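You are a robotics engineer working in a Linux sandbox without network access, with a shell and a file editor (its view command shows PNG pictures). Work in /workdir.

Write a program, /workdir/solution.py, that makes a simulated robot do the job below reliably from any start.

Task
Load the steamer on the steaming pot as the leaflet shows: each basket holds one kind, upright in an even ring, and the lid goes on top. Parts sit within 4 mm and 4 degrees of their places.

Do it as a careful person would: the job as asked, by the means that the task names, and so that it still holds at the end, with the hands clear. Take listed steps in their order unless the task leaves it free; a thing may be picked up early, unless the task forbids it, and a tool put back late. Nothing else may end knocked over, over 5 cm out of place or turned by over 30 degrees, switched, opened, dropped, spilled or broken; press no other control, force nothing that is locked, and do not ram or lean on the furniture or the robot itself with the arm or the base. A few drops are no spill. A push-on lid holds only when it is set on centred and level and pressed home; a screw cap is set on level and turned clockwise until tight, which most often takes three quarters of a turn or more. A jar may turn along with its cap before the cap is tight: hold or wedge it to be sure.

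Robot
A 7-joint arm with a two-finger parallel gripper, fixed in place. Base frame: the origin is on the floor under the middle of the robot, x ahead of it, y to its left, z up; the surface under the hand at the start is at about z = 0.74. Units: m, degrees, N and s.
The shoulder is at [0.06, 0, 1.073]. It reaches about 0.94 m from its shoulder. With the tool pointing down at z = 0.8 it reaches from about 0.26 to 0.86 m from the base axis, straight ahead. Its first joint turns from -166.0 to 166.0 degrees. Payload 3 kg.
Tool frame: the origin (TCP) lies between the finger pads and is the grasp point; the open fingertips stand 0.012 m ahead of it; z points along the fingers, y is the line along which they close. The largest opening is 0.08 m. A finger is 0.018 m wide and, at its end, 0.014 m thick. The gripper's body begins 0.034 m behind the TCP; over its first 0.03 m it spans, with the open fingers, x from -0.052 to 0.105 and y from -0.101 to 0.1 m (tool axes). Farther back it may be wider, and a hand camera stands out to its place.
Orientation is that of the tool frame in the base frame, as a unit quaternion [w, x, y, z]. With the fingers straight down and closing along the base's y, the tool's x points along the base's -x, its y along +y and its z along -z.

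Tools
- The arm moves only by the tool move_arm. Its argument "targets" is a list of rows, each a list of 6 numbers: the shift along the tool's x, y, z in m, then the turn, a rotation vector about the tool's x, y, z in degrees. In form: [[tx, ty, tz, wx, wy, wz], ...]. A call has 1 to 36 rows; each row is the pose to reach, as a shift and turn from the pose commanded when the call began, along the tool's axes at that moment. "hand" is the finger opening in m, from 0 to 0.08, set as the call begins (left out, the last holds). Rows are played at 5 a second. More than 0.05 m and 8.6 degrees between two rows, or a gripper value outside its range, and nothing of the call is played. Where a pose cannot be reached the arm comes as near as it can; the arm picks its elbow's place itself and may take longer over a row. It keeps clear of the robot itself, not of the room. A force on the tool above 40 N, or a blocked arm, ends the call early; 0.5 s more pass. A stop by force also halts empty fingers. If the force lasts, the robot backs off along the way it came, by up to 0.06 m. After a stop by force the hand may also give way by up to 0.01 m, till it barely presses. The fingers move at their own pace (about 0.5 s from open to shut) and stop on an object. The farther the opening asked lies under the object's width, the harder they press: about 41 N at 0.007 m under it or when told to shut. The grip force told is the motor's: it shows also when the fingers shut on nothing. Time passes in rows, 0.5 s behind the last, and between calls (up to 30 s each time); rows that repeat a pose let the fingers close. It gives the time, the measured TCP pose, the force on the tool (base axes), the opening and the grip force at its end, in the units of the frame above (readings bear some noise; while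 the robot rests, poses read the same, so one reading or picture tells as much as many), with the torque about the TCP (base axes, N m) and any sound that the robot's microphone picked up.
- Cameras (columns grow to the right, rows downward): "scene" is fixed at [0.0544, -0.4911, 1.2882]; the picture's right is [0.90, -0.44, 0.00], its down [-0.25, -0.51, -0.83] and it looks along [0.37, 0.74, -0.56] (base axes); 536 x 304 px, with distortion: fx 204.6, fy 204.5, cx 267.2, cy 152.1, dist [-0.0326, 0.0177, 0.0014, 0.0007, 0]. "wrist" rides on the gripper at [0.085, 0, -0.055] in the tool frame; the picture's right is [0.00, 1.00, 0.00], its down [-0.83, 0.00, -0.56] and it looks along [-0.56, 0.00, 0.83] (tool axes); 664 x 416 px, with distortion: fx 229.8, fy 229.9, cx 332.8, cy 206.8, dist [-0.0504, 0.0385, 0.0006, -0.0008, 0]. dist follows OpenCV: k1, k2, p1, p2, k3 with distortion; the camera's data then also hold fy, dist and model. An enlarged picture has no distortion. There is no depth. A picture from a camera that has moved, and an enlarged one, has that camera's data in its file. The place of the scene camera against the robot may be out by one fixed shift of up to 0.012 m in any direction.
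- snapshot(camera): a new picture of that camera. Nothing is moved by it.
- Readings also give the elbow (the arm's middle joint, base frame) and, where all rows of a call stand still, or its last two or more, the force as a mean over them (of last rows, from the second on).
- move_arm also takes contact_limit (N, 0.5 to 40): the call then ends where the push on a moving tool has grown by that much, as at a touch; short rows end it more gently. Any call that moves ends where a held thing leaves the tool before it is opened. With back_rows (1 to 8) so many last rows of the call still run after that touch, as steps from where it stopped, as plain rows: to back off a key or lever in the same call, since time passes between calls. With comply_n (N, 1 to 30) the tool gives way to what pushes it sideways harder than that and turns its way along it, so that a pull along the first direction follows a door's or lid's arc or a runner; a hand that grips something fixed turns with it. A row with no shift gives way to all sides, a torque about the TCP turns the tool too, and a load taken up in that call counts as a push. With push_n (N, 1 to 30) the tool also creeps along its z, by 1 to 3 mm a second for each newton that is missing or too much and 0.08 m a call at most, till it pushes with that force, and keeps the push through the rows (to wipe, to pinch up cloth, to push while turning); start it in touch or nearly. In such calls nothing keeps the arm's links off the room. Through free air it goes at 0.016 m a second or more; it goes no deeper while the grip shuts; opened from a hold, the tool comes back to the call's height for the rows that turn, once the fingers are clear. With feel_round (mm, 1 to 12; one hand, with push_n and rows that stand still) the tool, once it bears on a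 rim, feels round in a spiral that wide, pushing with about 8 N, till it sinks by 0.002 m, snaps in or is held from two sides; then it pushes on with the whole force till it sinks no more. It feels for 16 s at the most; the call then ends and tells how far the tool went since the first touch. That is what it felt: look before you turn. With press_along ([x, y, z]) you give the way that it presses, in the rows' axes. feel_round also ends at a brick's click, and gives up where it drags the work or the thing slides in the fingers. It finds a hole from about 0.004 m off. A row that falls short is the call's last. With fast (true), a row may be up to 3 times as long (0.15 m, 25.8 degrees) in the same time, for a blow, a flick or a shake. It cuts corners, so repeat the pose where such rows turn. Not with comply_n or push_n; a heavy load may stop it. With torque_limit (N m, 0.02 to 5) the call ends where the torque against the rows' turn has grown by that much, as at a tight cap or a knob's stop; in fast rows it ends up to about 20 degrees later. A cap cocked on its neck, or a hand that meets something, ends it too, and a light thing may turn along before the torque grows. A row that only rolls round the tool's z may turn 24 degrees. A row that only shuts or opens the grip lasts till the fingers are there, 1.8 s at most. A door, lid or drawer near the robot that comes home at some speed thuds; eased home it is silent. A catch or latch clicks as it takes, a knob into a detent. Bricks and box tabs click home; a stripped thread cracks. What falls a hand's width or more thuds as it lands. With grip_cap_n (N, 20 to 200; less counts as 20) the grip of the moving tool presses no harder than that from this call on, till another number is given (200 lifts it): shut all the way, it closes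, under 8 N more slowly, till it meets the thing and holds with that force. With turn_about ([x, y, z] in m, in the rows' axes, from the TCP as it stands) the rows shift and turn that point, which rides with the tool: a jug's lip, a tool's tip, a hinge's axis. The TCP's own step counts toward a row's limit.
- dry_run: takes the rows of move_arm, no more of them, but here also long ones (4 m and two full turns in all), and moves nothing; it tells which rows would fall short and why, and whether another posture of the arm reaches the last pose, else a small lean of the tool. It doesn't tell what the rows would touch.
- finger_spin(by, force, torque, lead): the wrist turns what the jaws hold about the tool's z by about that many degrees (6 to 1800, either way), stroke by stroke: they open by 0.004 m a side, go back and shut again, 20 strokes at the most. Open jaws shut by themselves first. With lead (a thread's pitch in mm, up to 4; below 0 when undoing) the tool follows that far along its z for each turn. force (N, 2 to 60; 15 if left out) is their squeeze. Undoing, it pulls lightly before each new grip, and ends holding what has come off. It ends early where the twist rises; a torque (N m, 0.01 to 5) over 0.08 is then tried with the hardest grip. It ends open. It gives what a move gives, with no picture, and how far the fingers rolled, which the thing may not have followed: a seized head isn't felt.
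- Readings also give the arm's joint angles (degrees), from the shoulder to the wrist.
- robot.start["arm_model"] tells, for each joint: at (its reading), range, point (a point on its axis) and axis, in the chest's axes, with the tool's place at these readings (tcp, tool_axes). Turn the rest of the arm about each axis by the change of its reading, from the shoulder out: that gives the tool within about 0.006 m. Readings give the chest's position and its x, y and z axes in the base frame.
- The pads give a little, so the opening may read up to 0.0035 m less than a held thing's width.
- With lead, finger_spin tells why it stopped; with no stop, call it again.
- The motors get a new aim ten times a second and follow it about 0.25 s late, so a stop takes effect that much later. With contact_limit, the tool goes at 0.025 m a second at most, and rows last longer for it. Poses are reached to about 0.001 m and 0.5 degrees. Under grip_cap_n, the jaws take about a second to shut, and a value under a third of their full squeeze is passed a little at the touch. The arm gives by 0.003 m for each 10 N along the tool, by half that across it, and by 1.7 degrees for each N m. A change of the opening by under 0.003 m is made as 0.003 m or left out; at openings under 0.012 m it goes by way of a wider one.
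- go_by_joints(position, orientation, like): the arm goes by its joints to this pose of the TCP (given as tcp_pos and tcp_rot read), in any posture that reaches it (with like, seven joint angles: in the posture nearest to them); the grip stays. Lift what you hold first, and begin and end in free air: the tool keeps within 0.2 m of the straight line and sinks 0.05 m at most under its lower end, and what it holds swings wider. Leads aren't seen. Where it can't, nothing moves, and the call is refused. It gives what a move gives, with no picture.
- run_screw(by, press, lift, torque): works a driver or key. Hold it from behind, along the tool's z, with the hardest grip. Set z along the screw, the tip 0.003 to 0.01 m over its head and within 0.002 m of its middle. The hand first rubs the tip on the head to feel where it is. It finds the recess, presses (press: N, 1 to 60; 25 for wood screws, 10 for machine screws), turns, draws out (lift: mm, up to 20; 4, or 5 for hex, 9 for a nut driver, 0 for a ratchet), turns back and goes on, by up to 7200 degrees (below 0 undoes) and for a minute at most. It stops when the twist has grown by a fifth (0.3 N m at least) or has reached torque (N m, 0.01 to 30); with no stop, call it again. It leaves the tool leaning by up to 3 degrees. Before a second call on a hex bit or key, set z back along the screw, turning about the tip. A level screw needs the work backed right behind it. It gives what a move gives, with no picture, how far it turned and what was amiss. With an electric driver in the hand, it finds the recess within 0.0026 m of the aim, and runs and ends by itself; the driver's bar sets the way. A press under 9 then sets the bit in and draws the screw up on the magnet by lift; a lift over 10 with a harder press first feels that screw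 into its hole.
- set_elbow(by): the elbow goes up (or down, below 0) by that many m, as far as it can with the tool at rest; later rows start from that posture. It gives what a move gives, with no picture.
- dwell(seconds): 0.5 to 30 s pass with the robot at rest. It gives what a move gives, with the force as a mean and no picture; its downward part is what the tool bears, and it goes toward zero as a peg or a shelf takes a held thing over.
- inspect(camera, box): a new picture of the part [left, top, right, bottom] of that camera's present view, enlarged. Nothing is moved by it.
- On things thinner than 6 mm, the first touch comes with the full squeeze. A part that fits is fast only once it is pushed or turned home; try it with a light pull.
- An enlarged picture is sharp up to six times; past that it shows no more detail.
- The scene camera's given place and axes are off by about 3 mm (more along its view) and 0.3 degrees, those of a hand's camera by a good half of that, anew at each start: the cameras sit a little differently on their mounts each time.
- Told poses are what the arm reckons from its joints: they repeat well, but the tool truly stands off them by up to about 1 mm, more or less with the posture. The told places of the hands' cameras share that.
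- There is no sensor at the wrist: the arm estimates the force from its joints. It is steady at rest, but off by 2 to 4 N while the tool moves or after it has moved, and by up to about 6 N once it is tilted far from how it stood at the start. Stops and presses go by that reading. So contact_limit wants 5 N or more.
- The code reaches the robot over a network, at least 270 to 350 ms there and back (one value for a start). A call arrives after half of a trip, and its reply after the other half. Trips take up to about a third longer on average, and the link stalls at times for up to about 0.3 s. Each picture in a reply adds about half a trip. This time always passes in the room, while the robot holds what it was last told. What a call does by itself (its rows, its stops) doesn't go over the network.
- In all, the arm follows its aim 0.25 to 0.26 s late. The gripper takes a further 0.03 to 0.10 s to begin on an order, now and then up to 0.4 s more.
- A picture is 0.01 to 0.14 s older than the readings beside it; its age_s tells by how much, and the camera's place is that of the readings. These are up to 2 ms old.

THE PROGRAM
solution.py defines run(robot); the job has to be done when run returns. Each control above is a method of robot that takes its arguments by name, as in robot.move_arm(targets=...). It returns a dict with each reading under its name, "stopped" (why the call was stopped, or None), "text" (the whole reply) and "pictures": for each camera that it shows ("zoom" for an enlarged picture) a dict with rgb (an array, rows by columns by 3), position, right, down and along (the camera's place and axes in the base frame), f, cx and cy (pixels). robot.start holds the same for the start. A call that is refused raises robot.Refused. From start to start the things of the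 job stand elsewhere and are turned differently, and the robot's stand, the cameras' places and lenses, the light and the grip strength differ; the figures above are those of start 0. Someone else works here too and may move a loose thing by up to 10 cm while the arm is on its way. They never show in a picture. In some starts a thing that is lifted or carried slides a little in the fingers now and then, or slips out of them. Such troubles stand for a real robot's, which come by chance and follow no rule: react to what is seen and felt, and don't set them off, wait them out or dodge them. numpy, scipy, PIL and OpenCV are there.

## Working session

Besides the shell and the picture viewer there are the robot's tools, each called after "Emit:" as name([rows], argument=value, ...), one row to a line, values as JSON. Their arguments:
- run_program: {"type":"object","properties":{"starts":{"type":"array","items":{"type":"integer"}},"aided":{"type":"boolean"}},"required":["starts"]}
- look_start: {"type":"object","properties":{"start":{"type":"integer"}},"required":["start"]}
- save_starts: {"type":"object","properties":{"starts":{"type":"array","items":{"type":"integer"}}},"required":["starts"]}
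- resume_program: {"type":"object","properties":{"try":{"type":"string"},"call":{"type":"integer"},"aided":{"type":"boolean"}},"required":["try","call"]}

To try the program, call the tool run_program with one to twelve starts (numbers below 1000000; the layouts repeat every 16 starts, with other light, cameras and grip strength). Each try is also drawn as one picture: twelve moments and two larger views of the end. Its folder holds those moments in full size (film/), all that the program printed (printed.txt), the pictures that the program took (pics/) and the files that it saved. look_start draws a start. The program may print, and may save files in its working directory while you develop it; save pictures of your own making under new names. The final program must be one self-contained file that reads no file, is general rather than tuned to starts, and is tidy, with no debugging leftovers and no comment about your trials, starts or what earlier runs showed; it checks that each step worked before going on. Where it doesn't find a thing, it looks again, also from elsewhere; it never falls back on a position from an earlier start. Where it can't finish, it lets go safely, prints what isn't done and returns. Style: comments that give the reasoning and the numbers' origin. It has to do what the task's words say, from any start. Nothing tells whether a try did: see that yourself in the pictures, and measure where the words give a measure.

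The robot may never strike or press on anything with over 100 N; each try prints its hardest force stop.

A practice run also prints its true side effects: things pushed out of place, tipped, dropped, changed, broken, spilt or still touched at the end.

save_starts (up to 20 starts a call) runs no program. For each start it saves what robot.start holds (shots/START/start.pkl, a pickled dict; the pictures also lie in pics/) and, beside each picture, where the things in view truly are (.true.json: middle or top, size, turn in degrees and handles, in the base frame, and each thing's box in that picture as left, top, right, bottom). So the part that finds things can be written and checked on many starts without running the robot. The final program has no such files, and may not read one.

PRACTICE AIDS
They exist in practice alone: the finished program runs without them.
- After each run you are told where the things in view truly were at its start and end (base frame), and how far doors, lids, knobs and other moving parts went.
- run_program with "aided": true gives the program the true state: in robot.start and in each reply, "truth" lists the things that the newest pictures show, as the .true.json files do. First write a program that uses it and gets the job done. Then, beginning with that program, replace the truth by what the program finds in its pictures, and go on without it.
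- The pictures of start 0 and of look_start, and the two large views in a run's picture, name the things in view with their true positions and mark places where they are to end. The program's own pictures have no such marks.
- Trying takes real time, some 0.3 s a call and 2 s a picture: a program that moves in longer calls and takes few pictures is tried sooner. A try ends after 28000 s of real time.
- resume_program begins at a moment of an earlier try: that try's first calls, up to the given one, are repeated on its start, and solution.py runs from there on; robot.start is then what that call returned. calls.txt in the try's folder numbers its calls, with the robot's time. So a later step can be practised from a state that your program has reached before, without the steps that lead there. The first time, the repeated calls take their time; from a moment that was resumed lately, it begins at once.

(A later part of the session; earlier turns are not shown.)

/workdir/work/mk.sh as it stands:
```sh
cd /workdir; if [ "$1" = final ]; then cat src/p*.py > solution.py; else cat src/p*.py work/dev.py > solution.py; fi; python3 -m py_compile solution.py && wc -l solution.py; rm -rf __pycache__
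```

```bash
cd /workdir && cat src/p4_scene.py work/dev.py
```

```text
# ---------------------------------------------------------------------------------------------
# The table and what stands on it
# ---------------------------------------------------------------------------------------------

# Maps of the table have cells of 4 mm and cover all that the arm can reach in front and beside it.
CELL = 4 * MM
MAP_CORNER = np.array([-0.3, -1.1, 0.0])
MAP = MAP_CORNER + CELL * np.dstack([*np.mgrid[:350, :550], np.zeros((350, 550))])

FAR = 0.08                  # things farther off than this are of no concern to the hand

# The leaflet on its stand, measured in pictures.
LEAFLET_WIDTH, LEAFLET_TOP, LEAFLET_LEAN = 0.43, 0.27, 29.0


def on_map(image, points):
    """A map's values under the points."""
    cells = (points[..., :2] - MAP_CORNER[:2]) / CELL
    return np.nan_to_num(look_up(image.astype(np.float32), cells[..., ::-1]))


def disc(radius, hole=-1.0):
    reach = int(radius / CELL)
    distance = CELL * np.hypot(*np.mgrid[-reach:reach + 1, -reach:reach + 1])
    return ((distance <= radius) & (distance > hole)).astype(np.float32)


def mean_over(image, kernel):
    return cv2.filter2D(image.astype(np.float32), -1, kernel / kernel.sum())


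def peaks(score, least, spacing):
    """The cells where a map is best within that spacing, with their scores, the best first."""
    score, found = score.copy(), []
    while score.max() > least:
        cell = np.unravel_index(score.argmax(), score.shape)
        found.append((cell, score[cell]))
        cv2.circle(score, (int(cell[1]), int(cell[0])), int(spacing / CELL), 0, -1)
    return found


def largest_patch(mask):
    """The cells of a mask's largest connected patch, once specks and threads are taken off."""
    mask = cv2.morphologyEx(mask.astype(np.uint8), cv2.MORPH_OPEN, np.ones((3, 3)))
    count, labels, sizes, _ = cv2.connectedComponentsWithStats(mask)
    if count < 2:
        raise Setback("the table or the slate is not in the pictures")
    return np.argwhere(labels == 1 + sizes[1:, cv2.CC_STAT_AREA].argmax())


def table_pixels(picture):
    """The table is the largest blue thing in view."""
    colours = picture.colours[np.isfinite(picture.colours[..., 0])]
    blueness = colours[:, 2] - colours[:, 1]
    return colours[blueness > max(0.2, 0.65 * np.percentile(blueness, 95))]


def dumpling_likeness(kind, seen):
    """Seen from above, half of an open dumpling is filling, so its wrapper counts for more."""
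    return kind.colour.likeness(seen) * (1.6 if kind is YELLOW else 1)


def dumplings_in(basket, kind, pictures):
    """Roughly where dumplings of that kind lie in a basket."""
    grid = CELL * np.dstack([*np.mgrid[-22:23, -22:23], np.zeros((45, 45))])
    filled = np.mean([mean_over(dumpling_likeness(kind, picture.sample(
        basket.at(BASKET_FLOOR + 0.02) + grid)), disc(kind.radius)) for picture in pictures], axis=0)
    filled *= np.linalg.norm(grid, axis=-1) < BASKET_INNER - 0.5 * kind.radius
    return [Thing(kind, basket.at(BASKET_FLOOR) + grid[cell], UP)
            for cell, _ in peaks(filled, 0.45, 1.8 * kind.radius)]


@dataclass
class Slab:
    """An upright box: its middle, its bearing and its half sizes."""
    middle: np.ndarray
    turn: float
    half: np.ndarray

    def excess(self, points):
        return np.abs((points - self.middle) @ self.axes.T) - self.half

    @property
    def axes(self):
        return np.array([heading(self.turn), heading(self.turn + 90), UP])

    def distance(self, points):
        return beyond(*np.moveaxis(self.excess(points), -1, 0))

    def hull(self, margin=0.0):
        signs = np.array(list(itertools.product((-1, 1), repeat=3)))
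        return self.middle + signs * (self.half + margin) @ self.axes


@dataclass
class Leaflet:
    """The middle of the leaflet's lower edge, and the bearing in which a reader faces it."""
    foot: np.ndarray
    facing: float

    def distance(self, points):
        right, back, up = np.moveaxis(
            (points - self.foot) @ np.array([heading(self.facing - 90), heading(self.facing), UP]).T, -1, 0)
        lean = np.radians(LEAFLET_LEAN)
        return beyond(up * np.sin(lean) - back * np.cos(lean), np.abs(right) - LEAFLET_WIDTH / 2,
                      np.maximum(up - LEAFLET_TOP, back - 0.25))

    def hull(self, margin=0.0):
        top = LEAFLET_TOP * (UP + np.tan(np.radians(LEAFLET_LEAN)) * heading(self.facing))
        return np.array([self.foot + side * (LEAFLET_WIDTH / 2 + margin) * heading(self.facing - 90) + corner
                         for side in (-1, 1)
                         for corner in (-margin * heading(self.facing), top + margin * UP, top * [1, 1, 0])])


class Survey:
    """Finds things in a sweep of pictures from above, by laying each picture onto level maps."""

    def __init__(self, pictures, height):
        self.height = height
        self.pictures = [picture for picture in pictures if len(table_pixels(picture)) > 8000]
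        if not self.pictures:
            raise Setback("the table is not in the pictures")
        for picture in self.pictures:       # even out the exposures: the table gets 4.85
            picture.colours[..., 0] += 4.85 - np.median(table_pixels(picture)[:, 0])
        views = self.views(0.0)
        self.open_table = np.max([TABLE.likeness(seen) for seen, _ in views], axis=0)
        outline = cv2.convexHull(largest_patch(self.open_table > 0.5)[:, ::-1].astype(np.int32))
        self.table = cv2.fillConvexPoly(np.zeros(MAP.shape[:2], np.uint8), outline, 1)

    def views(self, above):
        """Each picture's colours on a level plane, and a weight that favours steep views."""
        plane = MAP + (self.height + above) * UP
        views = []
        for picture in self.pictures:
            seen = picture.sample(plane)
            steep = unit(picture.origin - plane)[..., 2] ** 4
            views.append((seen, np.where(np.isfinite(seen[..., 0]), steep, 0)))
        return views

    @staticmethod
    def slate_in(seen):
        """The slate is 0.45 darker than the table, and a white bun that much brighter."""
        return SLATE.likeness(seen) * np.nan_to_num(np.clip((4.9 - seen[..., 0]) / 0.15, 0, 1))

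    def slate(self):
        views = self.views(SLATE_THICKNESS)
        share = (sum(self.slate_in(seen) * weight for seen, weight in views)
                 / (sum(weight for _, weight in views) + 0.01))
        cells = largest_patch(cv2.erode(self.table, np.ones((5, 5))) * share > 0.5)
        middle, size, turn = cv2.minAreaRect(cells.astype(np.float32))
        return Slab(MAP_CORNER + np.r_[np.multiply(middle, CELL), self.height], turn,
                    np.r_[np.multiply(size, CELL) / 2, SLATE_THICKNESS])

    def spots(self, above, likeness, radius, least):
        """Places where a disc has some colour, with the table or the slate and no more of that
        colour round it."""
        ring = disc(radius + 22 * MM, radius + 8 * MM)
        total, weights = 0.0, 0.03
        for seen, weight in self.views(above):
            slate = self.slate_in(seen)
            like = likeness(seen) * (1 - slate)
            alone = np.clip(mean_over(TABLE.likeness(seen) + slate, ring) / 0.55, 0, 1) * np.clip(
                1.3 - 2.5 * mean_over(like, ring), 0, 1)
            weight = cv2.erode(weight, disc(0.7 * radius).astype(np.uint8))
            total = total + weight * np.minimum(mean_over(like, disc(radius)), 1) * alone
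            weights = weights + weight
        score = cv2.erode(self.table, np.ones((5, 5))) * total / weights
        return [(MAP[cell] + self.height * UP, value)
                for cell, value in peaks(score, least, min(2.4 * radius, radius + 60 * MM))]

    def dumplings(self, kind, slate):
        def likeness(seen):
            bright = np.nan_to_num(np.clip((seen[..., 0] - 4.85) / 0.25, 0, 1))
            return dumpling_likeness(kind, seen) * (bright if kind is WHITE else 1)

        return [Thing(kind, foot + SLATE_THICKNESS * UP * (slate.distance(foot) <= 0), UP, score=score)
                for foot, score in self.spots(0.02, likeness, kind.radius, 0.45)]

    def bamboo(self):
        """The baskets and the lid; only a basket shows slats."""
        things = []
        for foot, score in self.spots(0.035, BAMBOO.likeness, BASKET.radius, 0.5):
            stripes = max(slat_direction([picture], Thing(BASKET, foot, UP))[1]
                          for picture in self.pictures if apart(picture.origin, foot) < 0.6)
            things.append(Thing(BASKET if stripes > 0.05 else LID, foot, UP, score=score))
        return things

    def pot(self, bamboo):
        """The steel disc of the pot's size that stands with the baskets."""
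        found = [Thing(POT, foot, UP) for foot, _ in self.spots(0.045, STEEL.likeness, POT.radius, 0.4)
                 if any(0.15 < apart(foot, thing.foot) < 0.4 for thing in bamboo)]
        if not found:
            raise Setback("the pot is not in the pictures")
        return found[0]

    def leaflet(self, pot):
        """The leaflet stands behind the pot; the table shows before its foot and past its ends."""
        half = LEAFLET_WIDTH / 2
        marks = [(side, sign * depth, -sign) for side in np.linspace(-0.9, 0.9, 10) * half
                 for depth in mm(3, 10, 25) for sign in (-1, 1)]
        marks += [(side * (half + sign * depth), 0.008, 2 * sign) for side in (-1, 1)
                  for depth in mm(4, 12, 30) for sign in (-1, 1)]
        right, back, sign = np.array(marks).T

        def feet(trials):
            return pot.foot + trials[:, 1:2] * heading(trials[:, 0]) + trials[:, 2:] * heading(trials[:, 0] - 90)

        def score(trials):
            points = (feet(trials)[:, None] + back[:, None] * heading(trials[:, :1])
                      + right[:, None] * heading(trials[:, :1] - 90))
            return on_map(self.open_table, points) @ sign

        best = search(score, [azimuth(pot.foot), 0.22, 0.0], [50, 0.12, 0.2], count=6000)
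        return Leaflet(feet(best[None])[0], best[0])

    def clutter(self, known):
        """Points that fill whatever else stands on the table: a column reaches as high as no
        picture shows the table, or a known thing, through it."""
        hulls = [thing.hull(15 * MM) for thing in known]
        clear = [np.float32(picture.covered_by(hulls) | cv2.erode(
            np.uint8(TABLE.likeness(picture.colours) > 0.3), np.ones((3, 3)))) for picture in self.pictures]
        points = MAP[cv2.erode(self.table, np.ones((7, 7))) > 0] + self.height * UP
        columns = [np.zeros((1, 3))]
        for _ in range(20):
            points = points + 8 * MM * UP
            for picture, mask in zip(self.pictures, clear):
                points = points[~(look_up(mask, picture.project(points)) > 0.5)] if len(points) else points
            columns.append(points)
        return cKDTree(np.vstack(columns))


class Scene:
    """What is known to stand on the table, and how much room it leaves."""

    def __init__(self):
        self.height = TABLE_HEIGHT
        self.table = self.slate = self.leaflet = self.clutter = None
        self.stack = []         # the pot and what has been set on it for good
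        self.loaded = []        # the dumplings in the top basket
        self.loose = []

    def remove(self, thing):
        self.loose = [other for other in self.loose if other is not thing]
        self.loaded = [other for other in self.loaded if other is not thing]

    def handles(self):
        pot = self.stack[0]
        return Slab(pot.at(HANDLE_HEIGHT), pot.turn, mm(26, 107, 8))

    def room(self, points, without=None):
        """How far each point lies from all but the ground and the one thing left out."""
        middle = points.reshape(-1, 3).mean(axis=0)
        spread = np.linalg.norm(points - middle, axis=-1).max()
        things = [thing for thing in self.stack + self.loaded + self.loose if thing is not without
                  and np.linalg.norm(thing.middle - middle) < spread + 1.2 * thing.kind.radius + FAR]
        clutter = self.clutter.query(points, distance_upper_bound=FAR)[0] - 5 * MM
        return np.min([np.minimum(clutter, FAR)] + [
            thing.distance(points) for thing in [self.leaflet, self.handles(), *things]], axis=0)

    def above_ground(self, points):
        """Height over the table or the slate, whose edges are known to about 3 mm."""
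        on_slate = self.slate.excess(points)[..., :2].max(axis=-1) < 3 * MM
        return points[..., 2] - self.height - SLATE_THICKNESS * on_slate

    def share_seen(self, eye, thing):
        """How much of a dumpling's outline no other thing hides from an eye."""
        sight = unit(eye - thing.middle)
        outline = replace(thing, foot=thing.middle, axis=sight).circle(0.8 * thing.kind.radius, 0, 10)[0]
        rays = outline[:, None] + unit(eye - outline)[:, None] * np.arange(0.005, 0.1, 0.004)[:, None]
        return (self.room(rays, without=thing) > 0).all(axis=1).mean()

    def free_spots(self, start):
        """Level places in easy reach where a dumpling has room all round, with what speaks against
        each: little room, and a long way from the start."""
        points = MAP + self.height * UP
        reach = np.linalg.norm((points - SHOULDER)[..., :2], axis=-1)
        fit = ((cv2.erode(self.table, disc(0.06).astype(np.uint8)) > 0) & (reach > 0.38) & (reach < 0.7)
               & (np.abs(self.slate.excess(points)[..., :2].max(axis=-1)) > 0.035)
               & (np.linalg.norm(points - self.stack[0].foot, axis=-1) > 0.21))
        points[..., 2] -= self.above_ground(points)
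        room = np.zeros(fit.shape)
        room[fit] = self.room(points[fit] + 0.015 * UP)
        merit = (room > 0.04) * (10 + room / 0.02 - np.linalg.norm(points - start, axis=-1) / 0.15)
        return [(points[cell], merit.max() - value) for cell, value in peaks(merit, 0.0, 0.04)[:12]]




# ---- development log ----
import time as _time, pickle as _pickle, traceback as _tb
_log=open('dev.txt','w',buffering=1); _T0=_time.time(); _state={}
np.set_printoptions(precision=1,suppress=True,linewidth=200)
def _say(*a): print('%6.1f'%_state['arm'].reading['time'] if 'arm' in _state else '', 'c%d p%d'%(_state.get('calls',0),_state.get('pics',0)),*a,file=_log)
def _t(t): return '%s %s tilt %.1f turn %.1f'%(t.kind.name[:6],t.foot*1e3,t.tilt,t.turn)
def _p(p): return str(np.r_[p[:3]*1e3,p[3:]])
def _truth(t):
    T=[x for x in _state.get('truth') or [] if x['name'].split()[-1]==t.kind.name.split()[-1] and (t.kind not in DUMPLINGS or t.kind.name.split()[0] in x['name'])]
    if not T: return ''
    c=t.at(t.kind.height/2); x=min(T,key=lambda x:np.linalg.norm(c-x['centre']))
    return ' | err %s true tilt %s yaw %s'%((c-x['centre'])*1e3,x['tilt'],x['yaw']) if np.linalg.norm(c-x['centre'])<.05 else ''
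def _wrap(cls,name,after):
    f=getattr(cls,name) if cls else globals()[name]
    def g(*a,**k):
        r=f(*a,**k); after(r,*a,**k); return r
    if cls: setattr(cls,name,g)
    else: globals()[name]=g
_wrap(Worker,'measure',lambda r,s,t,**k:_say('measure',_t(t),'ag %.2f'%_state['ag'],_truth(t)))
_wrap(Worker,'confirm',lambda r,s,t:_say(' confirm',r*1e3,'ag %.2f'%_state['ag']))
_wrap(None,'agreement',lambda r,*a:_state.update(ag=r))
_wrap(Worker,'look_at_held',lambda r,s:_say(' held: mid',s.held.middle*1e3,'axis',s.held.axis*57.3,_t(r),'ag %.2f'%_state['ag'],'F',s.arm.reading['grip_force'],_truth(r)))
_wrap(Worker,'take',lambda r,s,t,g,o:_say(' took',_p(g),'open %.0f gap %.1f F %.1f'%(o*1e3,s.arm.opening*1e3,s.arm.reading['grip_force']),'mid',s.held.middle*1e3,'J',s.arm.reading['joint angles']))
_wrap(Worker,'let_go',lambda r,s,p,o:_say(' let go',_p(p),_t(r),_truth(r)))
_wrap(Worker,'survey',lambda r,s:_say('SURVEY h %.1f mount'%(s.scene.height*1e3),s.camera.mount[:3]*1e3,_t(s.scene.stack[0]),_truth(s.scene.stack[0]),'\n   '+' '.join('%s(%.0f,%.0f)%.2f'%(t.kind.name[0],*t.foot[:2]*1e3,t.score) for t in s.scene.loose),len(s.scene.clutter.data)))
def _ring(r,s,kind):
    b=s.scene.stack[-1]; n=dict(LAYERS)[kind]; P=b.at(BASKET_FLOOR)+RING_RADIUS*heading(b.turn+(np.arange(n)+.5)*360/n)
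    _say('RING',' '.join('%s t%.0f'%((t.foot-min(P,key=lambda p:apart(p,t.foot)))*1e3,t.tilt) for t in s.scene.loaded))
_wrap(Job,'look_into_basket',_ring)
_wrap(Job,'add_to_stack',lambda r,s,k:_say('STACKED',(s.scene.stack[-1].foot-s.scene.stack[0].foot)*1e3,'turn %.1f'%(s.scene.stack[-1].turn-s.scene.stack[0].turn)))
def _fol(r,s,poses,**k):
    if r: _say('STOP',r,'goal',_p(poses[-1]),'at',_p(s.measured),s.reading['joint angles'],s.reading['force'],repr(s.reading['text'][:420]))
_wrap(Arm,'follow',_fol)
_wrap(Setback,'__init__',lambda r,s,*a:_say('SETBACK',*a,'ag %.2f'%_state.get('ag',0)))
_wrap(Arm,'__init__',lambda r,s,robot:_state.update(arm=s))
class _Robot:
    def __init__(s,r): s.r=r; s.start=r.start; s.Refused=r.Refused
    def __getattr__(s,n):
        def g(**k):
            r=getattr(s.r,n)(**k); _state['calls']=_state.get('calls',0)+1; _state['pics']=_state.get('pics',0)+(n in('snapshot','inspect'))
            if r.get('truth'): _state['truth']=r['truth']
            if 'sound' in r['text'].lower() or 'heard' in r['text'].lower(): _say('SOUND',repr(r['text'][-200:]))
            return r
        return g
_run=run
def run(robot):
    try: _run(_Robot(robot))
    except Exception: _say(_tb.format_exc()); print(_tb.format_exc()[-600:])
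    print('real %.0f'%(_time.time()-_T0))
```

```bash
cd /workdir && sed -n 1,330p src/p5_job.py
```

```text
# ---------------------------------------------------------------------------------------------
# Moving among the things, and looking at them
# ---------------------------------------------------------------------------------------------

APPROACH = 0.05             # the hand comes and goes straight along its fingers for this far
SURVEY_HEIGHT = 1.12        # of the TCP: a hand's width over the leaflet and the finished steamer


def backed(pose, distance):
    return shifted(pose, -distance * axes_of(pose)[:, 2])


class Camera:
    """Takes the wrist camera's pictures and knows its colour cast and its error on its mount."""

    def __init__(self, arm):
        self.arm = arm
        data, tool = arm.robot.start["pictures"]["wrist"], axes_of(arm.pose)
        self.place = (data["position"] - arm.pose[:3]) @ tool
        self.axes = np.array([data["right"], data["down"], data["along"]]) @ tool
        self.focal, self.centre = data["f"], np.array([data["cx"], data["cy"]])
        self.corner = np.array(np.shape(data["rgb"])[1::-1]) - 1
        self.cast = np.zeros(3, np.float32)
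        self.mount = np.zeros(6)

    def eye(self, pose):
        return pose[:3] + axes_of(pose) @ self.place

    def pose_to_see(self, point, distance, yaw, pitch, lower):
        """The pose that shows a point from that distance, so many degrees under the middle row."""
        tool = axes_of(make_pose(point, yaw, pitch))
        sight = heading(lower)[:2] @ self.axes[[2, 1]]
        return make_pose(point - tool @ (distance * sight + self.place), yaw, pitch)

    def picture(self, data):
        picture = Picture(data, self.arm.measured)
        picture.remount(self.mount)
        picture.colours -= self.cast
        return picture

    def snapshot(self):
        return self.picture(self.arm.robot.snapshot(camera="wrist")["pictures"]["wrist"])

    def zoom(self, thing, margin=0.02):
        """An enlarged picture of a thing and that margin round it."""
        pose = self.arm.measured
        local = (thing.hull(margin) - self.eye(pose)) @ axes_of(pose) @ self.axes.T
        pixels = self.centre + self.focal * local[:, :2] / np.maximum(local[:, 2:], 0.01)
        first = np.clip(pixels.min(axis=0), 0, self.corner - 60)
        last = np.clip(pixels.max(axis=0), first + 60, self.corner)
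        reply = self.arm.robot.inspect(camera="wrist", box=[int(v) for v in (*first, *last)])
        return self.picture(reply["pictures"]["zoom"])

    def balance(self, pictures):
        """Take the colour cast out of these pictures and all later ones."""
        table = np.vstack([table_pixels(picture) for picture in pictures])
        if not len(table):
            raise Setback("the table is not in the pictures")
        change = np.r_[0.0, np.median(table[:, 1:], axis=0) - TABLE_HUE].astype(np.float32)
        self.cast += change
        for picture in pictures:
            picture.colours -= change


class Worker:
    """The arm, its camera and what it knows of the table."""

    def __init__(self, robot):
        self.arm = Arm(robot)
        self.camera = Camera(self.arm)
        self.scene = Scene()
        self.held = None        # the part in the hand, in tool axes
        self.surveys = 0
        self.false_alarms = []  # places where a close look did not find what the survey showed

    # -- planning ------------------------------------------------------------------------------

    def room(self, poses, points, without=None):
        """The least room of points that ride with the tool.  The ground's height is known far
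        better than the places of things, so a millimetre over it counts as four."""
        poses = np.atleast_2d(poses)
        points = poses[:, None, :3] + points @ axes_of(poses).transpose(0, 2, 1)
        return min(self.scene.room(points, without).min(), 4 * self.scene.above_ground(points).min())

    def arm_fits(self, pose):
        """Whether the joints allow a pose with the forearm and wrist, 0.06 m in radius, clear."""
        joints = self.arm.posture(pose)
        return joints is not None and self.scene.room(np.linspace(joints[3], joints[5], 8)).min() > 0.065

    def cheapest(self, options, trouble):
        """Of (cost, pose, ...) options, the best once the slow trouble(pose, ...) is added."""
        best, lowest = None, np.inf
        for cost, *option in sorted(options, key=lambda option: option[0]):
            if cost >= lowest:
                break
            cost += trouble(*option)
            if cost < lowest:
                best, lowest = option, cost
        return best

    def tightness(self, pose, points, without=None, least=3 * MM, plenty=15 * MM):
        """What speaks against working at a pose: 0 with plenty of room, 3 with the least."""
        way = [backed(pose, share * APPROACH) for share in (0, 0.4, 1)]
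        if not (self.arm_fits(way[0]) and self.arm_fits(way[-1])):
            return np.inf
        room = self.room(way, points, without)
        return 3 * max(plenty - room, 0) / (plenty - least) if room >= least else np.inf

    def turning(self, yaw):
        """A small cost, so that the wrist does not turn more than it has to."""
        return abs(yaw - self.arm.pose[3]) / 300

    def travel(self, goal):
        """Go to a pose in free air: straight if that way is clear, else over the things."""
        start = self.arm.pose
        points = hand_points(self.arm.opening)
        if self.held:
            points = np.vstack([points, self.held.hull()])
        needed = min(0.02, 0.8 * self.room([start, goal], points))
        routes = [[start, goal]]
        for height in np.arange(max(start[2], goal[2]), SURVEY_HEIGHT + 0.08, 0.03):
            over = [make_pose([*pose[:2], height], pose[3]) for pose in (start, goal)]
            routes.append([start, *map(within_reach, over[:1] + subdivide(over, 0.05, 45)), goal])
        for route in routes:
            path = subdivide(route, 0.015, 8.0) or [goal]
            if self.room(path, points) >= needed and all(map(self.arm_fits, path[1:])):
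                self.arm.move(*route[1:])
                self.arm.raise_elbow()
                return
        raise Setback("there is no clear way for the hand")

    # -- looking -------------------------------------------------------------------------------

    def sweep(self, azimuths, radius, yaw):
        """Pictures from above, with the TCP that far out and the hand turned that far from the arm."""
        pictures = []
        for angle in sorted(azimuths, reverse=azimuth(self.arm.pose) > np.mean(azimuths)):
            # At a pitch of 22 the fingers leave free all that lies straight under the camera.
            goal = make_pose(SHOULDER * [1, 1, 0] + radius * heading(angle) + SURVEY_HEIGHT * UP,
                             angle + yaw, 22)
            raised = make_pose([*self.arm.pose[:2], SURVEY_HEIGHT], *self.arm.pose[3:5].clip(
                [-np.inf, 0], [np.inf, 22]))
            self.arm.move(*map(within_reach, [raised] + subdivide([raised, goal], 0.08, 45)))
            pictures.append(self.camera.snapshot())
            pictures[-1].blank(self.arm.opening, self.scene.stack[1:])
        return pictures

    def survey(self):
        """Look over the whole table, each time from other places, and note all that is on it."""
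        scene = self.scene
        offset = wrap(11.0 * self.surveys, 30.0)
        self.surveys += 1
        self.arm.hand(0.015)        # nearly shut fingers hide the least
        pictures = self.sweep(np.arange(-75, 76, 30) + offset, 0.56, 0)
        self.camera.balance(pictures)
        # With the hand turned round, the camera stands over the far half of the table.
        angles = [azimuth(picture.pose) for picture in pictures if len(table_pixels(picture)) > 40000]
        if angles:
            pictures += self.sweep(np.arange(min(angles), max(angles) + 15, 25), 0.6, 180)
        survey = Survey(pictures, scene.height)
        scene.table, scene.slate, scene.loose = survey.table, survey.slate(), survey.bamboo()
        if len(scene.stack) < 2:
            scene.stack = [survey.pot(scene.loose)]
        scene.leaflet = scene.leaflet or survey.leaflet(scene.stack[0])
        large = [scene.leaflet, *scene.stack, *scene.loose]
        scene.loose += [piece for kind in DUMPLINGS for piece in survey.dumplings(kind, scene.slate)
                        if min(thing.distance(piece.middle) for thing in large) > 0]
        for thing in scene.loose:
            thing.score -= 0.3 * sum(apart(thing.foot, place) < 0.015 for place in self.false_alarms)
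        scene.clutter = survey.clutter([scene.slate, scene.leaflet, *scene.stack, *scene.loose])
        self.arm.hand(0.06)
        if len(scene.stack) < 2:
            self.measure_pot()

    def measure_pot(self):
        """See the pot from all round; that also shows how the camera sits on its mount."""
        scene, pot = self.scene, self.scene.stack[0]
        pictures = []
        for turn, distance, pitch in ((190, 0.2, 0), (180, 0.3, 25), (100, 0.2, 0), (10, 0.2, 0),
                                      (0, 0.3, 30), (-80, 0.2, 0)):
            self.travel(within_reach(self.camera.pose_to_see(
                pot.at(POT.height), distance, azimuth(pot.foot) + turn, pitch, -8)))
            pictures.append(self.camera.zoom(pot, 0.03))
        mount, found, agreed = calibrate(pictures, pot)
        if agreed < 0.6:
            raise Setback("the pot's rim does not show clearly")
        self.camera.mount = mount
        # The bars' bearing is taken toward the right of one who reads the leaflet.
        right = scene.leaflet.facing - 90
        found.turn = right + wrap(handle_direction(pictures, found) - right, 180)
        scene.stack, scene.height = [found], found.foot[2]

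    def two_views(self, thing):
        """Enlarged pictures of a thing from two sides."""
        small = thing.kind in DUMPLINGS
        # (distance, pitch, degrees under the picture's middle), the best first.  A dumpling's
        # outline tells most from the side; a basket has to be seen down to its floor.
        views = (((0.175, 0, 10), (0.175, 20, 10), (0.23, 0, 0), (0.23, 25, 5), (0.3, 20, 0)) if small
                 else ((0.25, 20, -6), (0.25, 5, 0), (0.32, 20, -6)))
        target = thing.middle if small else thing.at(thing.kind.rims[0][1])
        points = hand_points(self.arm.opening)

        def trouble(pose):
            if not self.arm_fits(pose) or self.room(pose, points) < 0.02:
                return np.inf
            return 6 * (1 - self.scene.share_seen(self.camera.eye(pose), thing)) if small else 0.0

        pictures = []
        for _ in range(2):
            options = []
            for rank, (distance, pitch, lower) in enumerate(views):
                for yaw in yaws_at(target, self.arm.pose[3], 15):
                    pose = self.camera.pose_to_see(target, distance, yaw, pitch, lower)
                    # Lines of sight 55 (35) degrees apart fix the depth as well as the rest.
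                    narrow = sum(max((55 if small else 35) - angle_between(
                        unit(self.camera.eye(pose) - target), unit(other.origin - target)), 0)
                        for other in pictures)
                    options.append((0.4 * rank + self.turning(yaw) + narrow / 12, pose))
            best = self.cheapest(options, trouble)
            if not best:
                raise Setback(f"the {thing.kind.name} cannot be seen from close by")
            self.travel(best[0])
            pictures.append(self.camera.zoom(thing, 0.025))
        return pictures

    def accept(self, thing, found, agreed, least=0.4):
        """Note a new measurement of a thing, if the pictures bear it out."""
        if agreed < least:
            self.false_alarms.append(thing.foot)
            raise Setback(f"the {thing.kind.name} is not where it was")
        thing.foot, thing.axis = found.foot, found.axis

    def measure(self, thing, with_slats=True):
        pictures = self.two_views(thing)
        if thing.kind in DUMPLINGS:
            seen = min(self.scene.share_seen(picture.origin, thing) for picture in pictures)
            self.accept(thing, *find_dumpling(pictures, thing), 0.55 * max(seen, 0.5))
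        elif thing.foot[2] < self.scene.height + 0.01:
            self.accept(thing, *find_round(pictures, thing, mm(20, 20, 4), 1))
        else:
            self.accept(thing, *find_round(pictures, thing, mm(10, 10, 8), 6))
        if thing.kind is BASKET and with_slats:
            thing.turn = slat_direction(pictures, thing)[0]
        return pictures

    def confirm(self, thing):
        """A last look on the way in.  Gives how far the thing is from where it was measured."""
        before = thing.middle
        if thing.kind in DUMPLINGS:
            seen = self.scene.share_seen(self.camera.eye(self.arm.pose), thing)
            if seen > 0.6:
                found, agreed = fit_dumpling([self.camera.zoom(thing)], thing, near(thing, 0.6 * MM, 1))
                self.accept(thing, found, agreed, 0.4 * seen)
        else:
            self.accept(thing, *find_round([self.camera.zoom(thing)], thing, mm(5, 5, 2), 0.5), 0.35)
        return thing.middle - before

    def look_at_held(self):
        """See where the part now lies in the hand; it may have swivelled or slid on the way."""
        pose = self.arm.measured
        guess = out_of_tool(self.held, pose)
        pictures = [self.camera.zoom(guess)]
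        if guess.kind in DUMPLINGS:
            found, agreed = fit_dumpling(pictures, guess, near(guess, 1.5 * MM, 3))
            if agreed < 0.6:
                slid = centred(pictures, guess, mm(12, 12, 12))
                found, agreed = fit_dumpling(pictures, slid, near(guess, 4 * MM, 10))
        else:
            found, agreed = find_round(pictures, guess, mm(10, 10, 10), 8)
        if agreed < 0.35:
            raise Setback(f"the {guess.kind.name} does not show in the hand")
        if found.kind is BASKET:
            found.turn = slat_direction(pictures, found)[0]
        self.held = into_tool(found, pose)
        return found

    # -- gripping ------------------------------------------------------------------------------

    def take(self, thing, grip, opening):
        """Come in along the fingers, looking again on the way, close on the thing and lift it."""
        arm = self.arm
        arm.hand(opening)
        self.travel(backed(grip, APPROACH))
        grip = shifted(grip, self.confirm(thing) * [1, 1, 0])
        arm.move(grip, step=0.01, contact_limit=10)
        shift = self.confirm(thing) * [1, 1, 0]
        if np.linalg.norm(shift) > 1.5 * MM:
            arm.move(shifted(grip, shift), contact_limit=10)
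        arm.hand(thing.kind.grip)
        if not self.feels(thing.kind):
            arm.hand(opening)
            raise Setback(f"the fingers missed the {thing.kind.name}")
        self.held = into_tool(thing, arm.measured)
        # Closing centres a dumpling between the pads.
        self.held.foot[1] -= self.held.middle[1] * (thing.kind in DUMPLINGS)
        self.source = arm.pose
        self.scene.remove(thing)
        arm.move(backed(arm.pose, APPROACH), step=0.015)

    def feels(self, kind):
        """Fingers that stop at a set opening press only if something is there; fingers told to
        shut press anyway, but a basket's wall keeps them 5 mm apart."""
        if kind in DUMPLINGS:
            return self.arm.reading["grip_force"] > 0.5
        return self.arm.opening > 2.5 * MM

    def let_go(self, pose, opening):
        """Lower the held part to a pose of the tool, open and leave.  Gives the part as it was left."""
        arm = self.arm
        arm.move(backed(pose, 0.012), step=0.01, contact_limit=10)
        # The arm sags a little off its aim; aim that much beyond.
        arm.move(pose + (arm.pose - arm.measured), step=0.004, contact_limit=10)
        thing = out_of_tool(self.held, arm.measured)
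        self.held = None
        arm.hand(opening)
        arm.move(backed(arm.pose, APPROACH), step=0.015)
        return thing


# ---------------------------------------------------------------------------------------------
# The job
# ---------------------------------------------------------------------------------------------

# With its fingers at the table, the hand can pitch from -25 (camera down) to 45 degrees.
PITCHES = np.arange(-25, 46, 5.0)
WALL_GRIP = (75.7 * MM, 41 * MM)    # middle of a basket's wall, 15 mm under its rim
KNOB_GRIP = 49 * MM                 # the fingertips stay 3 mm over the lid's dome


def awkwardness(piece, tilt):
```

```bash
cd /workdir && sed -n 331,600p src/p5_job.py
```

```text
    """What speaks against letting a dumpling go at that tilt.  Within its tipping angle it
    rights itself; beyond that it is best left lying as it lay."""
    return np.where(tilt < piece.kind.tipping, tilt / 12, 8 + np.abs(tilt - piece.tilt) / 12)


def tilts_at_pitches(axis):
    """The tilts of an axis that rides with the tool, at each of PITCHES."""
    return np.array([angle_between(axes_of(make_pose(UP, 0, pitch)) @ axis, UP) for pitch in PITCHES])


class Job(Worker):
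    """The leaflet's steps."""

    # -- dumplings -----------------------------------------------------------------------------

    def plan_grip(self, piece, pitches=PITCHES):
        """The best (pose, opening) at which to take a dumpling so that it can be stood upright."""
        kind, options = piece.kind, []
        for yaw, pitch in itertools.product(yaws_at(piece.foot, bearing(piece.axis), 10), pitches):
            pose = make_pose(piece.at(kind.waist if piece.tilt < 60 else kind.height / 2.4), yaw, pitch)
            axis = piece.axis @ axes_of(pose)
            if abs(axis[1]) > 0.25:         # the pads have to meet it square, at its widest
                continue
            cost = self.turning(yaw) + 4 * abs(axis[1]) + abs(pitch) / 40
            if piece.tilt < UPRIGHT:
                cost += abs(pitch) / 12 + 1.5 * (abs(pitch) > 10)
            else:
                cost += (awkwardness(piece, tilts_at_pitches(axis)) + np.abs(PITCHES) / 40).min()
            # The pads reach 12 mm past the TCP; the waist best lies about halfway there.
            options += [(cost + 0.4 * i + 0.8 * j, backed(pose, back), 2 * kind.radius + spare)
                        for i, back in enumerate(mm(5, 7, 9)) for j, spare in enumerate(mm(14, 6))]
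        return self.cheapest(options, lambda pose, opening: self.tightness(
            pose, hand_points(opening), piece, least=1.5 * MM if piece in self.scene.loaded else 3 * MM))

    def take_dumpling(self, piece):
        self.measure(piece)
        plan = self.plan_grip(piece)
        if not plan:
            self.false_alarms.append(piece.foot)
            raise Setback(f"the hand has no room at a {piece.kind.name}")
        self.take(piece, *plan)

    def release_pose(self, spot, yaw, pitch, drop):
        """The pose that holds the dumpling's middle over a spot, its lowest point that far up."""
        piece = out_of_tool(self.held, make_pose(np.zeros(3), yaw, pitch))
        lowest = piece.foot[2] - piece.extent(-UP)
        return make_pose(spot + drop * UP - [*piece.middle[:2], lowest], yaw, pitch)

    def set_aside(self):
        """Put the held dumpling on a free spot, as nearly upright as the hand can turn it."""
        piece = out_of_tool(self.held, self.arm.pose)
        opening = 2 * piece.kind.radius + 12 * MM
        tilts = tilts_at_pitches(self.held.axis)
        costs = awkwardness(piece, tilts) + np.abs(PITCHES) / 40
        options = []
        for spot, against in self.scene.free_spots(piece.foot):
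            for yaw, k in itertools.product(yaws_at(spot, azimuth(spot), 30), np.argsort(costs)[:6]):
                # One that stays lying is best left across the arm, which can pitch farthest so.
                along = abs(heading(yaw) @ heading(azimuth(spot))) * (tilts[k] > piece.kind.tipping)
                pose = self.release_pose(spot, yaw, PITCHES[k], 0.0)
                options += [(costs[k] + against + along + self.turning(yaw) + drop / (4 * MM),
                             shifted(pose, drop * UP)) for drop in mm(1.5, 4, 7)]
        points = hand_points(opening)
        plan = self.cheapest(options, lambda pose: self.tightness(pose, points))
        if not plan:
            raise Setback(f"there is no free spot for a {piece.kind.name}")
        self.travel(backed(plan[0], APPROACH))
        piece = self.let_go(plan[0], opening)
        self.scene.loose.append(piece)
        return piece

    def set_in_basket(self, place):
        """Stand the held dumpling on its place, with the fingers along the ring."""
        kind = self.held.kind
        opening = 2 * kind.radius + 4 * MM
        pitch = PITCHES[tilts_at_pitches(self.held.axis).argmin()]
        outward = bearing(place - self.scene.stack[-1].foot)
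        options = [(self.turning(yaw), self.release_pose(place, yaw, pitch, 1 * MM))
                   for yaw in yaws_at(place, outward, 10)]
        points = hand_points(opening)
        plan = self.cheapest(options, lambda pose: self.tightness(pose, points, least=0.0, plenty=6 * MM))
        if plan:
            self.travel(backed(plan[0], APPROACH))
        if not plan or self.look_at_held().tilt > UPRIGHT:
            return False
        self.scene.loaded.append(self.let_go(self.release_pose(place, *plan[0][3:5], 1 * MM), opening))
        return True

    def bring(self, piece, place):
        """Bring a dumpling to its place; one that cannot be gripped from above, upright, is first
        stood on a free spot and gripped anew."""
        for _ in range(5):
            self.take_dumpling(piece)
            if piece.tilt < UPRIGHT and abs(self.arm.pose[4]) < 12 and self.set_in_basket(place):
                return
            piece = self.set_aside()
        raise Setback(f"a {piece.kind.name} will not stand up")

    def candidates(self, kind, count):
        """The loose parts of a kind that showed most plainly, no more of them than there can be."""
        found = [thing for thing in self.scene.loose if thing.kind is kind]
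        return sorted(found, key=lambda thing: -thing.score)[:count]

    def clear_round_pot(self):
        """Move away the dumplings that the hand could not get at beside the growing steamer."""
        scene, pot = self.scene, self.scene.stack[0]
        for layer, (kind, count) in enumerate(LAYERS):
            for piece in self.candidates(kind, count):
                scene.stack = [pot] + [Thing(BASKET, pot.at(POT.height + i * BASKET.height), UP)
                                       for i in range(layer + 1)]
                hemmed = apart(piece.foot, pot.foot) < 0.15 or (
                    apart(piece.foot, pot.foot) < 0.25 and not self.plan_grip(piece, [0.0]))
                scene.stack = [pot]
                if hemmed:
                    self.take_dumpling(piece)
                    self.set_aside()

    def look_into_basket(self, kind):
        scene, basket = self.scene, self.scene.stack[-1]
        pictures = self.measure(basket, with_slats=False)
        fits = [find_dumpling(pictures, guess) for guess in dumplings_in(basket, kind, pictures)]
        scene.loaded = [piece for piece, agreed in fits if agreed > 0.3]

    def fill(self, kind, count):
        """Load the top basket, looking after each dumpling whether all stand on their places."""
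        scene, basket = self.scene, self.scene.stack[-1]
        corrections = 0
        for _ in range(count + 8):
            self.look_into_basket(kind)
            places = basket.at(BASKET_FLOOR) + RING_RADIUS * heading(
                basket.turn + (np.arange(count) + 0.5) * 360 / count)
            errors = np.array([[np.linalg.norm(piece.foot - place) + piece.tilt * MM for place in places]
                               for piece in scene.loaded]).reshape(-1, count)
            pairs = sorted(zip(*linear_sum_assignment(errors)), key=lambda pair: -errors[pair])
            # Of the 4 mm allowed, half is left for the basket's own error and that of measuring;
            # a ring that keeps needing help is given more.
            if pairs and errors[pairs[0]] > (2 * MM if corrections < 3 else 3 * MM):
                corrections += 1
                self.bring(scene.loaded[pairs[0][0]], places[pairs[0][1]])
            elif len(pairs) == count:
                return
            else:
                spare = self.candidates(kind, count - len(pairs))
                if not spare:
                    raise Setback(f"a {kind.name} is missing")
                free = min(set(range(count)) - {place for _, place in pairs})
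                self.bring(min(spare, key=lambda piece: apart(piece.foot, basket.foot)), places[free])
        raise Setback(f"the ring of {kind.name}s is not even")

    # -- baskets and lid -----------------------------------------------------------------------

    def seat(self, kind):
        """Where the next part belongs: on the pot's axis, as far as the part under it lets it."""
        pot, top = self.scene.stack[0], self.scene.stack[-1]
        foot = top.at(top.kind.height - FOOT_DEPTH)
        foot[:2] += np.clip(pot.foot[:2] - foot[:2], -0.8 * MM, 0.8 * MM)
        return Thing(kind, foot, UP, pot.turn)

    def seating_pose(self, part, pose, seat, turn):
        """The pose of the tool after the motion that turns the part by that much about the
        vertical, levels it and puts it on its seat."""
        rotation = (Rotation.from_rotvec(turn * UP, degrees=True)
                    * Rotation.from_rotvec(np.cross(part.axis, UP))).as_matrix()
        return pose_from(seat.foot + rotation @ (pose[:3] - part.foot), rotation @ axes_of(pose),
                         pose[3] + turn)

    def move_onto(self, part, seat):
        """Carry a basket by its wall, or the lid by its knob, and set it on its seat."""
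        basket = part.kind is BASKET
        opening = 0.03 if basket else 0.05
        points, options = hand_points(opening), []
        for yaw, side in itertools.product(yaws_at(part.foot, 0, 10), (-1, 1) if basket else (0,)):
            axes = Rotation.from_rotvec(np.cross(UP, part.axis)).as_matrix() @ axes_of(make_pose(UP, yaw))
            grip = pose_from(part.at(WALL_GRIP[1] if basket else KNOB_GRIP)
                             + side * WALL_GRIP[0] * axes[:, 1], axes, yaw)
            for end in yaws_at(seat.foot, yaw + (seat.turn - part.turn) * basket, 180 if basket else 30):
                options.append((self.turning(yaw) + abs(end - yaw) / 200, grip,
                                self.seating_pose(part, grip, seat, end - yaw)))
        plan = self.cheapest(options, lambda *poses: sum(
            self.tightness(pose, points, part, plenty=0.025) for pose in poses))
        if not plan:
            raise Setback(f"the hand has no room at the {part.kind.name}")
        self.take(part, plan[0], opening)
        self.travel(backed(plan[1], 0.6 * APPROACH))
        part = self.look_at_held()
        pose = self.seating_pose(part, self.arm.measured, seat, wrap(seat.turn - part.turn, 180) * basket)
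        self.arm.move(shifted(pose, 0.02 * UP))
        part = self.let_go(pose, opening)
        self.scene.loose.append(part)
        return part

    def add_to_stack(self, kind):
        """Set the next basket or the lid on the steamer, again if need be, till it sits true."""
        scene = self.scene
        seat = self.seat(kind)
        left = len(LAYERS) + 1 - len(scene.stack) if kind is BASKET else 1
        spare = self.candidates(kind, left)
        # If one is missing from the table, it was left on the steamer when something went wrong.
        part = min(spare, key=lambda thing: apart(thing.foot, seat.foot)) if len(spare) == left else replace(seat)
        for attempt in range(5):
            self.measure(part)
            # A third of the 4 mm and 4 degrees allowed, since the dumplings' errors come on top.
            slack = 1.3 if attempt < 3 else 2.5
            if (apart(part.foot, seat.foot) < slack * MM and abs(part.foot[2] - seat.foot[2]) < 2.5 * MM
                    and part.tilt < 2 and (kind is LID or abs(wrap(part.turn - seat.turn, 180)) < slack)):
                part.axis, part.turn = UP, seat.turn + wrap(part.turn - seat.turn, 180)
                scene.remove(part)
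                scene.stack.append(part)
                scene.loaded = []
                return
            part = self.move_onto(part, seat)
        raise Setback(f"the {kind.name} will not sit true")

    # -- the whole -----------------------------------------------------------------------------

    def free_hand(self):
        """Put down whatever the hand still holds, and draw back."""
        arm = self.arm
        if self.held and not self.feels(self.held.kind):
            self.held = None
        arm.follow([within_reach(backed(arm.pose, 0.6 * APPROACH))], step=0.015)
        if self.held and self.held.kind in DUMPLINGS:
            self.set_aside()
        elif self.held:
            self.travel(backed(self.source, APPROACH))
            self.let_go(self.source, self.arm.opening + 0.025)

    def steps(self):
        yield "making room round the pot", self.clear_round_pot
        for number, (kind, count) in enumerate(LAYERS, 1):
            yield f"basket {number}", partial(self.add_to_stack, BASKET)
            yield f"the ring of {count} {kind.name}s", partial(self.fill, kind, count)
        yield "the lid", partial(self.add_to_stack, LID)


def run(robot):
    job = Job(robot)
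    steps = list(job.steps())
    setbacks, surveyed = 0, False
    while steps and setbacks < 16:
        try:
            if not surveyed:
                job.free_hand()
                job.survey()
                surveyed = True
            steps[0][1]()
            steps.pop(0)
        except Setback as why:
            print(f"At {steps[0][0]}: {why}; looking again.")
            setbacks, surveyed = setbacks + 1, False
    if steps:
        with contextlib.suppress(Setback):
            job.free_hand()
        print("Not done: " + ", ".join(name for name, _ in steps) + ".")
    else:
        print("The steamer is loaded.")
```

View /workdir/start0/pics/000_scene.png

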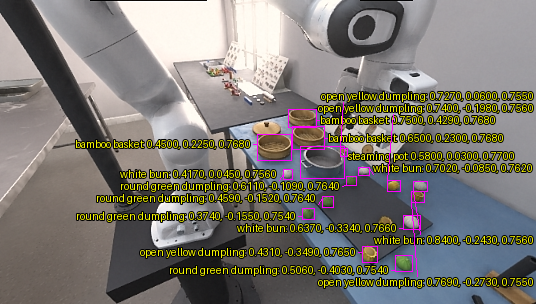

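```bash
cd /workdir && sed -i 's/        self.held = None        # the part in the hand, in tool axes/        self.held = None        # the part in the hand, in tool axes\n        self.source = None      # the pose at which it was taken/' src/p5_job.py && sh work/mk.sh
```

```text
1746 solution.py
```

Emit:
run_program(starts=[2,4], aided=true)

```text
start 2: the program ran to its end; ended at 835 s after 423 calls; force stops 0; side effects: none; picture: runs/011_start2/film.png
truly, at the start (base frame, m): steaming pot middle [0.346, 0.449, 0.77], turned -43.0 degrees; bamboo basket middle [0.253, 0.666, 0.768], turned -48.0 degrees; white bun middle [0.319, 0.217, 0.756], turned -160.0 degrees; white bun middle [0.449, 0.265, 0.766], turned -85.0 degrees; white bun middle [0.506, 0.362, 0.766], turned 23.0 degrees; white bun middle [0.481, 0.193, 0.766], turned -109.0 degrees; bamboo basket middle [0.131, 0.816, 0.768], turned 42.0 degrees; round green dumpling middle [0.633, 0.206, 0.764], turned -104.0 degrees; round green dumpling middle [0.189, 0.358, 0.754], turned 44.0 degrees; round green dumpling middle [0.76, 0.226, 0.754], turned -146.0 degrees; round green dumpling middle [0.528, 0.124, 0.764], turned 60.0 degrees; bamboo basket middle [0.126, 0.517, 0.768], turned 32.0 degrees; open yellow dumpling middle [0.556, 0.424, 0.765], turned -90.0 degrees; open yellow dumpling middle [0.402, 0.326, 0.765], turned -84.0 degrees; open yellow dumpling middle [0.694, 0.302, 0.765], turned 57.0 degrees; open yellow dumpling middle [0.378, 0.179, 0.755], turned 156.0 degrees
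truly, at the end (base frame, m): steaming pot middle [0.346, 0.45, 0.77], turned -43.0 degrees; bamboo basket middle [0.253, 0.666, 0.768], turned -48.0 degrees; white bun middle [0.319, 0.217, 0.756], turned -160.0 degrees; white bun middle [0.449, 0.265, 0.766], turned -85.0 degrees; white bun middle [0.506, 0.362, 0.766], turned 23.0 degrees; white bun middle [0.481, 0.193, 0.766], turned -109.0 degrees; bamboo basket middle [0.131, 0.816, 0.768], turned 42.0 degrees; round green dumpling middle [0.633, 0.206, 0.764], turned -104.0 degrees; round green dumpling middle [0.552, 0.273, 0.764], turned 7.0 degrees; round green dumpling middle [0.76, 0.226, 0.754], turned -146.0 degrees; round green dumpling middle [0.528, 0.124, 0.764], turned 60.0 degrees; bamboo basket middle [0.342, 0.442, 0.825], turned -43.0 degrees; open yellow dumpling middle [0.556, 0.424, 0.765], turned -90.0 degrees; open yellow dumpling middle [0.403, 0.323, 0.765], turned -82.0 degrees; open yellow dumpling middle [0.694, 0.302, 0.765], turned 57.0 degrees; open yellow dumpling middle [0.378, 0.179, 0.755], turned 156.0 degrees
At basket 1: the basket will not sit true; looking again.
At basket 1: the arm stopped: fell short; looking again.
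At basket 1: the arm stopped: fell short; looking again.
At basket 1: the arm stopped: fell short; looking again.
At basket 1: the arm stopped: fell short; looking again.
At basket 1: the pot is not in the pictures; looking again.
At basket 1: the pot is not in the pictures; looking again.
At basket 1: the pot is not in the pictures; looking again.
At basket 1: the pot is not in the pictures; looking again.
At basket 1: the pot is not in the pictures; looking again.
At basket 1: the arm stopped: fell short; looking again.
At basket 1: the arm stopped: fell short; looking again.
At basket 1: the pot is not in the pictures; looking again.
At basket 1: the arm stopped: fell short; looking again.
At basket 1: the arm stopped: fell short; looking again.
At basket 1: the arm stopped: fell short; looking again.
Not done: basket 1, the ring of 4 white buns, basket 2, the ring of 4 green dumplings, basket 3, the ring of 5 yellow dumplings, the lid.
real 559

start 4: the program ran to its end; ended at 1471 s after 777 calls; force stops 0; side effects: none; picture: runs/011_start4/film.png
truly, at the start (base frame, m): steaming pot middle [0.321, 0.399, 0.77], turned -46.0 degrees; bamboo basket middle [0.243, 0.593, 0.768], turned -48.0 degrees; white bun middle [0.48, 0.275, 0.766], turned -102.0 degrees; white bun middle [0.41, 0.057, 0.756], turned -23.0 degrees; white bun middle [0.261, 0.219, 0.756], turned -43.0 degrees; white bun middle [0.37, 0.112, 0.756], turned -57.0 degrees; bamboo basket middle [0.181, 0.852, 0.768], turned 25.0 degrees; round green dumpling middle [0.62, 0.252, 0.764], turned 94.0 degrees; round green dumpling middle [0.556, 0.318, 0.764], turned 80.0 degrees; round green dumpling middle [0.358, 0.192, 0.764], turned -138.0 degrees; round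 green dumpling middle [0.182, 0.324, 0.754], turned -52.0 degrees; bamboo basket middle [0.075, 0.482, 0.768], turned 34.0 degrees; open yellow dumpling middle [0.673, 0.434, 0.755], turned 30.0 degrees; open yellow dumpling middle [0.452, 0.108, 0.765], turned -50.0 degrees; open yellow dumpling middle [0.543, 0.184, 0.765], turned 170.0 degrees; open yellow dumpling middle [0.313, 0.141, 0.755], turned 67.0 degrees
truly, at the end (base frame, m): steaming pot middle [0.321, 0.399, 0.77], turned -46.0 degrees; bamboo basket middle [0.321, 0.399, 0.82], turned -46.0 degrees; white bun middle [0.36, 0.398, 0.82], turned -59.0 degrees; white bun middle [0.41, 0.057, 0.756], turned -23.0 degrees; white bun middle [0.452, 0.215, 0.766], turned -35.0 degrees; white bun middle [0.37, 0.112, 0.756], turned -57.0 degrees; bamboo basket middle [0.181, 0.852, 0.768], turned 25.0 degrees; round green dumpling middle [0.62, 0.252, 0.764], turned 94.0 degrees; round green dumpling middle [0.556, 0.318, 0.764], turned 80.0 degrees; round green dumpling middle [0.358, 0.192, 0.764], turned -138.0 degrees; round green dumpling middle [0.182, 0.324, 0.754], turned -52.0 degrees; bamboo basket middle [0.075, 0.482, 0.768], turned 34.0 degrees; open yellow dumpling middle [0.673, 0.434, 0.755], turned 30.0 degrees; open yellow dumpling middle [0.452, 0.108, 0.765], turned -50.0 degrees; open yellow dumpling middle [0.543, 0.184, 0.765], turned 170.0 degrees; open yellow dumpling middle [0.313, 0.141, 0.755], turned 67.0 degrees
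At making room round the pot: the white bun is not where it was; looking again.
At making room round the pot: the hand has no room at a green dumpling; looking again.
At basket 1: the arm stopped: stopped in row 4: the force on the tool changed by as much as was asked; the commanded pose now lies on the row's line, as far along as the tool got; looking again.
At basket 1: the arm stopped: fell short; looking again.
At basket 1: the arm stopped: fell short; looking again.
At basket 1: the arm stopped: fell short; looking again.
At basket 1: the arm stopped: fell short; looking again.
At the ring of 4 white buns: the white bun is not where it was; looking again.
At the ring of 4 white buns: the arm stopped: fell short; looking again.
At the ring of 4 white buns: the arm stopped: fell short; looking again.
At the ring of 4 white buns: the arm stopped: fell short; looking again.
At the ring of 4 white buns: the arm stopped: stopped in row 1: the held thing left the tool; the commanded pose is now the measured one; looking again.
At the ring of 4 white buns: the arm stopped: stopped in row 1: the held thing left the tool; the commanded pose is now the measured one; looking again.
At the ring of 4 white buns: the fingers missed the white bun; looking again.
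At the ring of 4 white buns: the arm stopped: fell short; looking again.
At the ring of 4 white buns: the arm stopped: fell short; looking again.
Not done: the ring of 4 white buns, basket 2, the ring of 4 green dumplings, basket 3, the ring of 5 yellow dumplings, the lid.
real 1034
```

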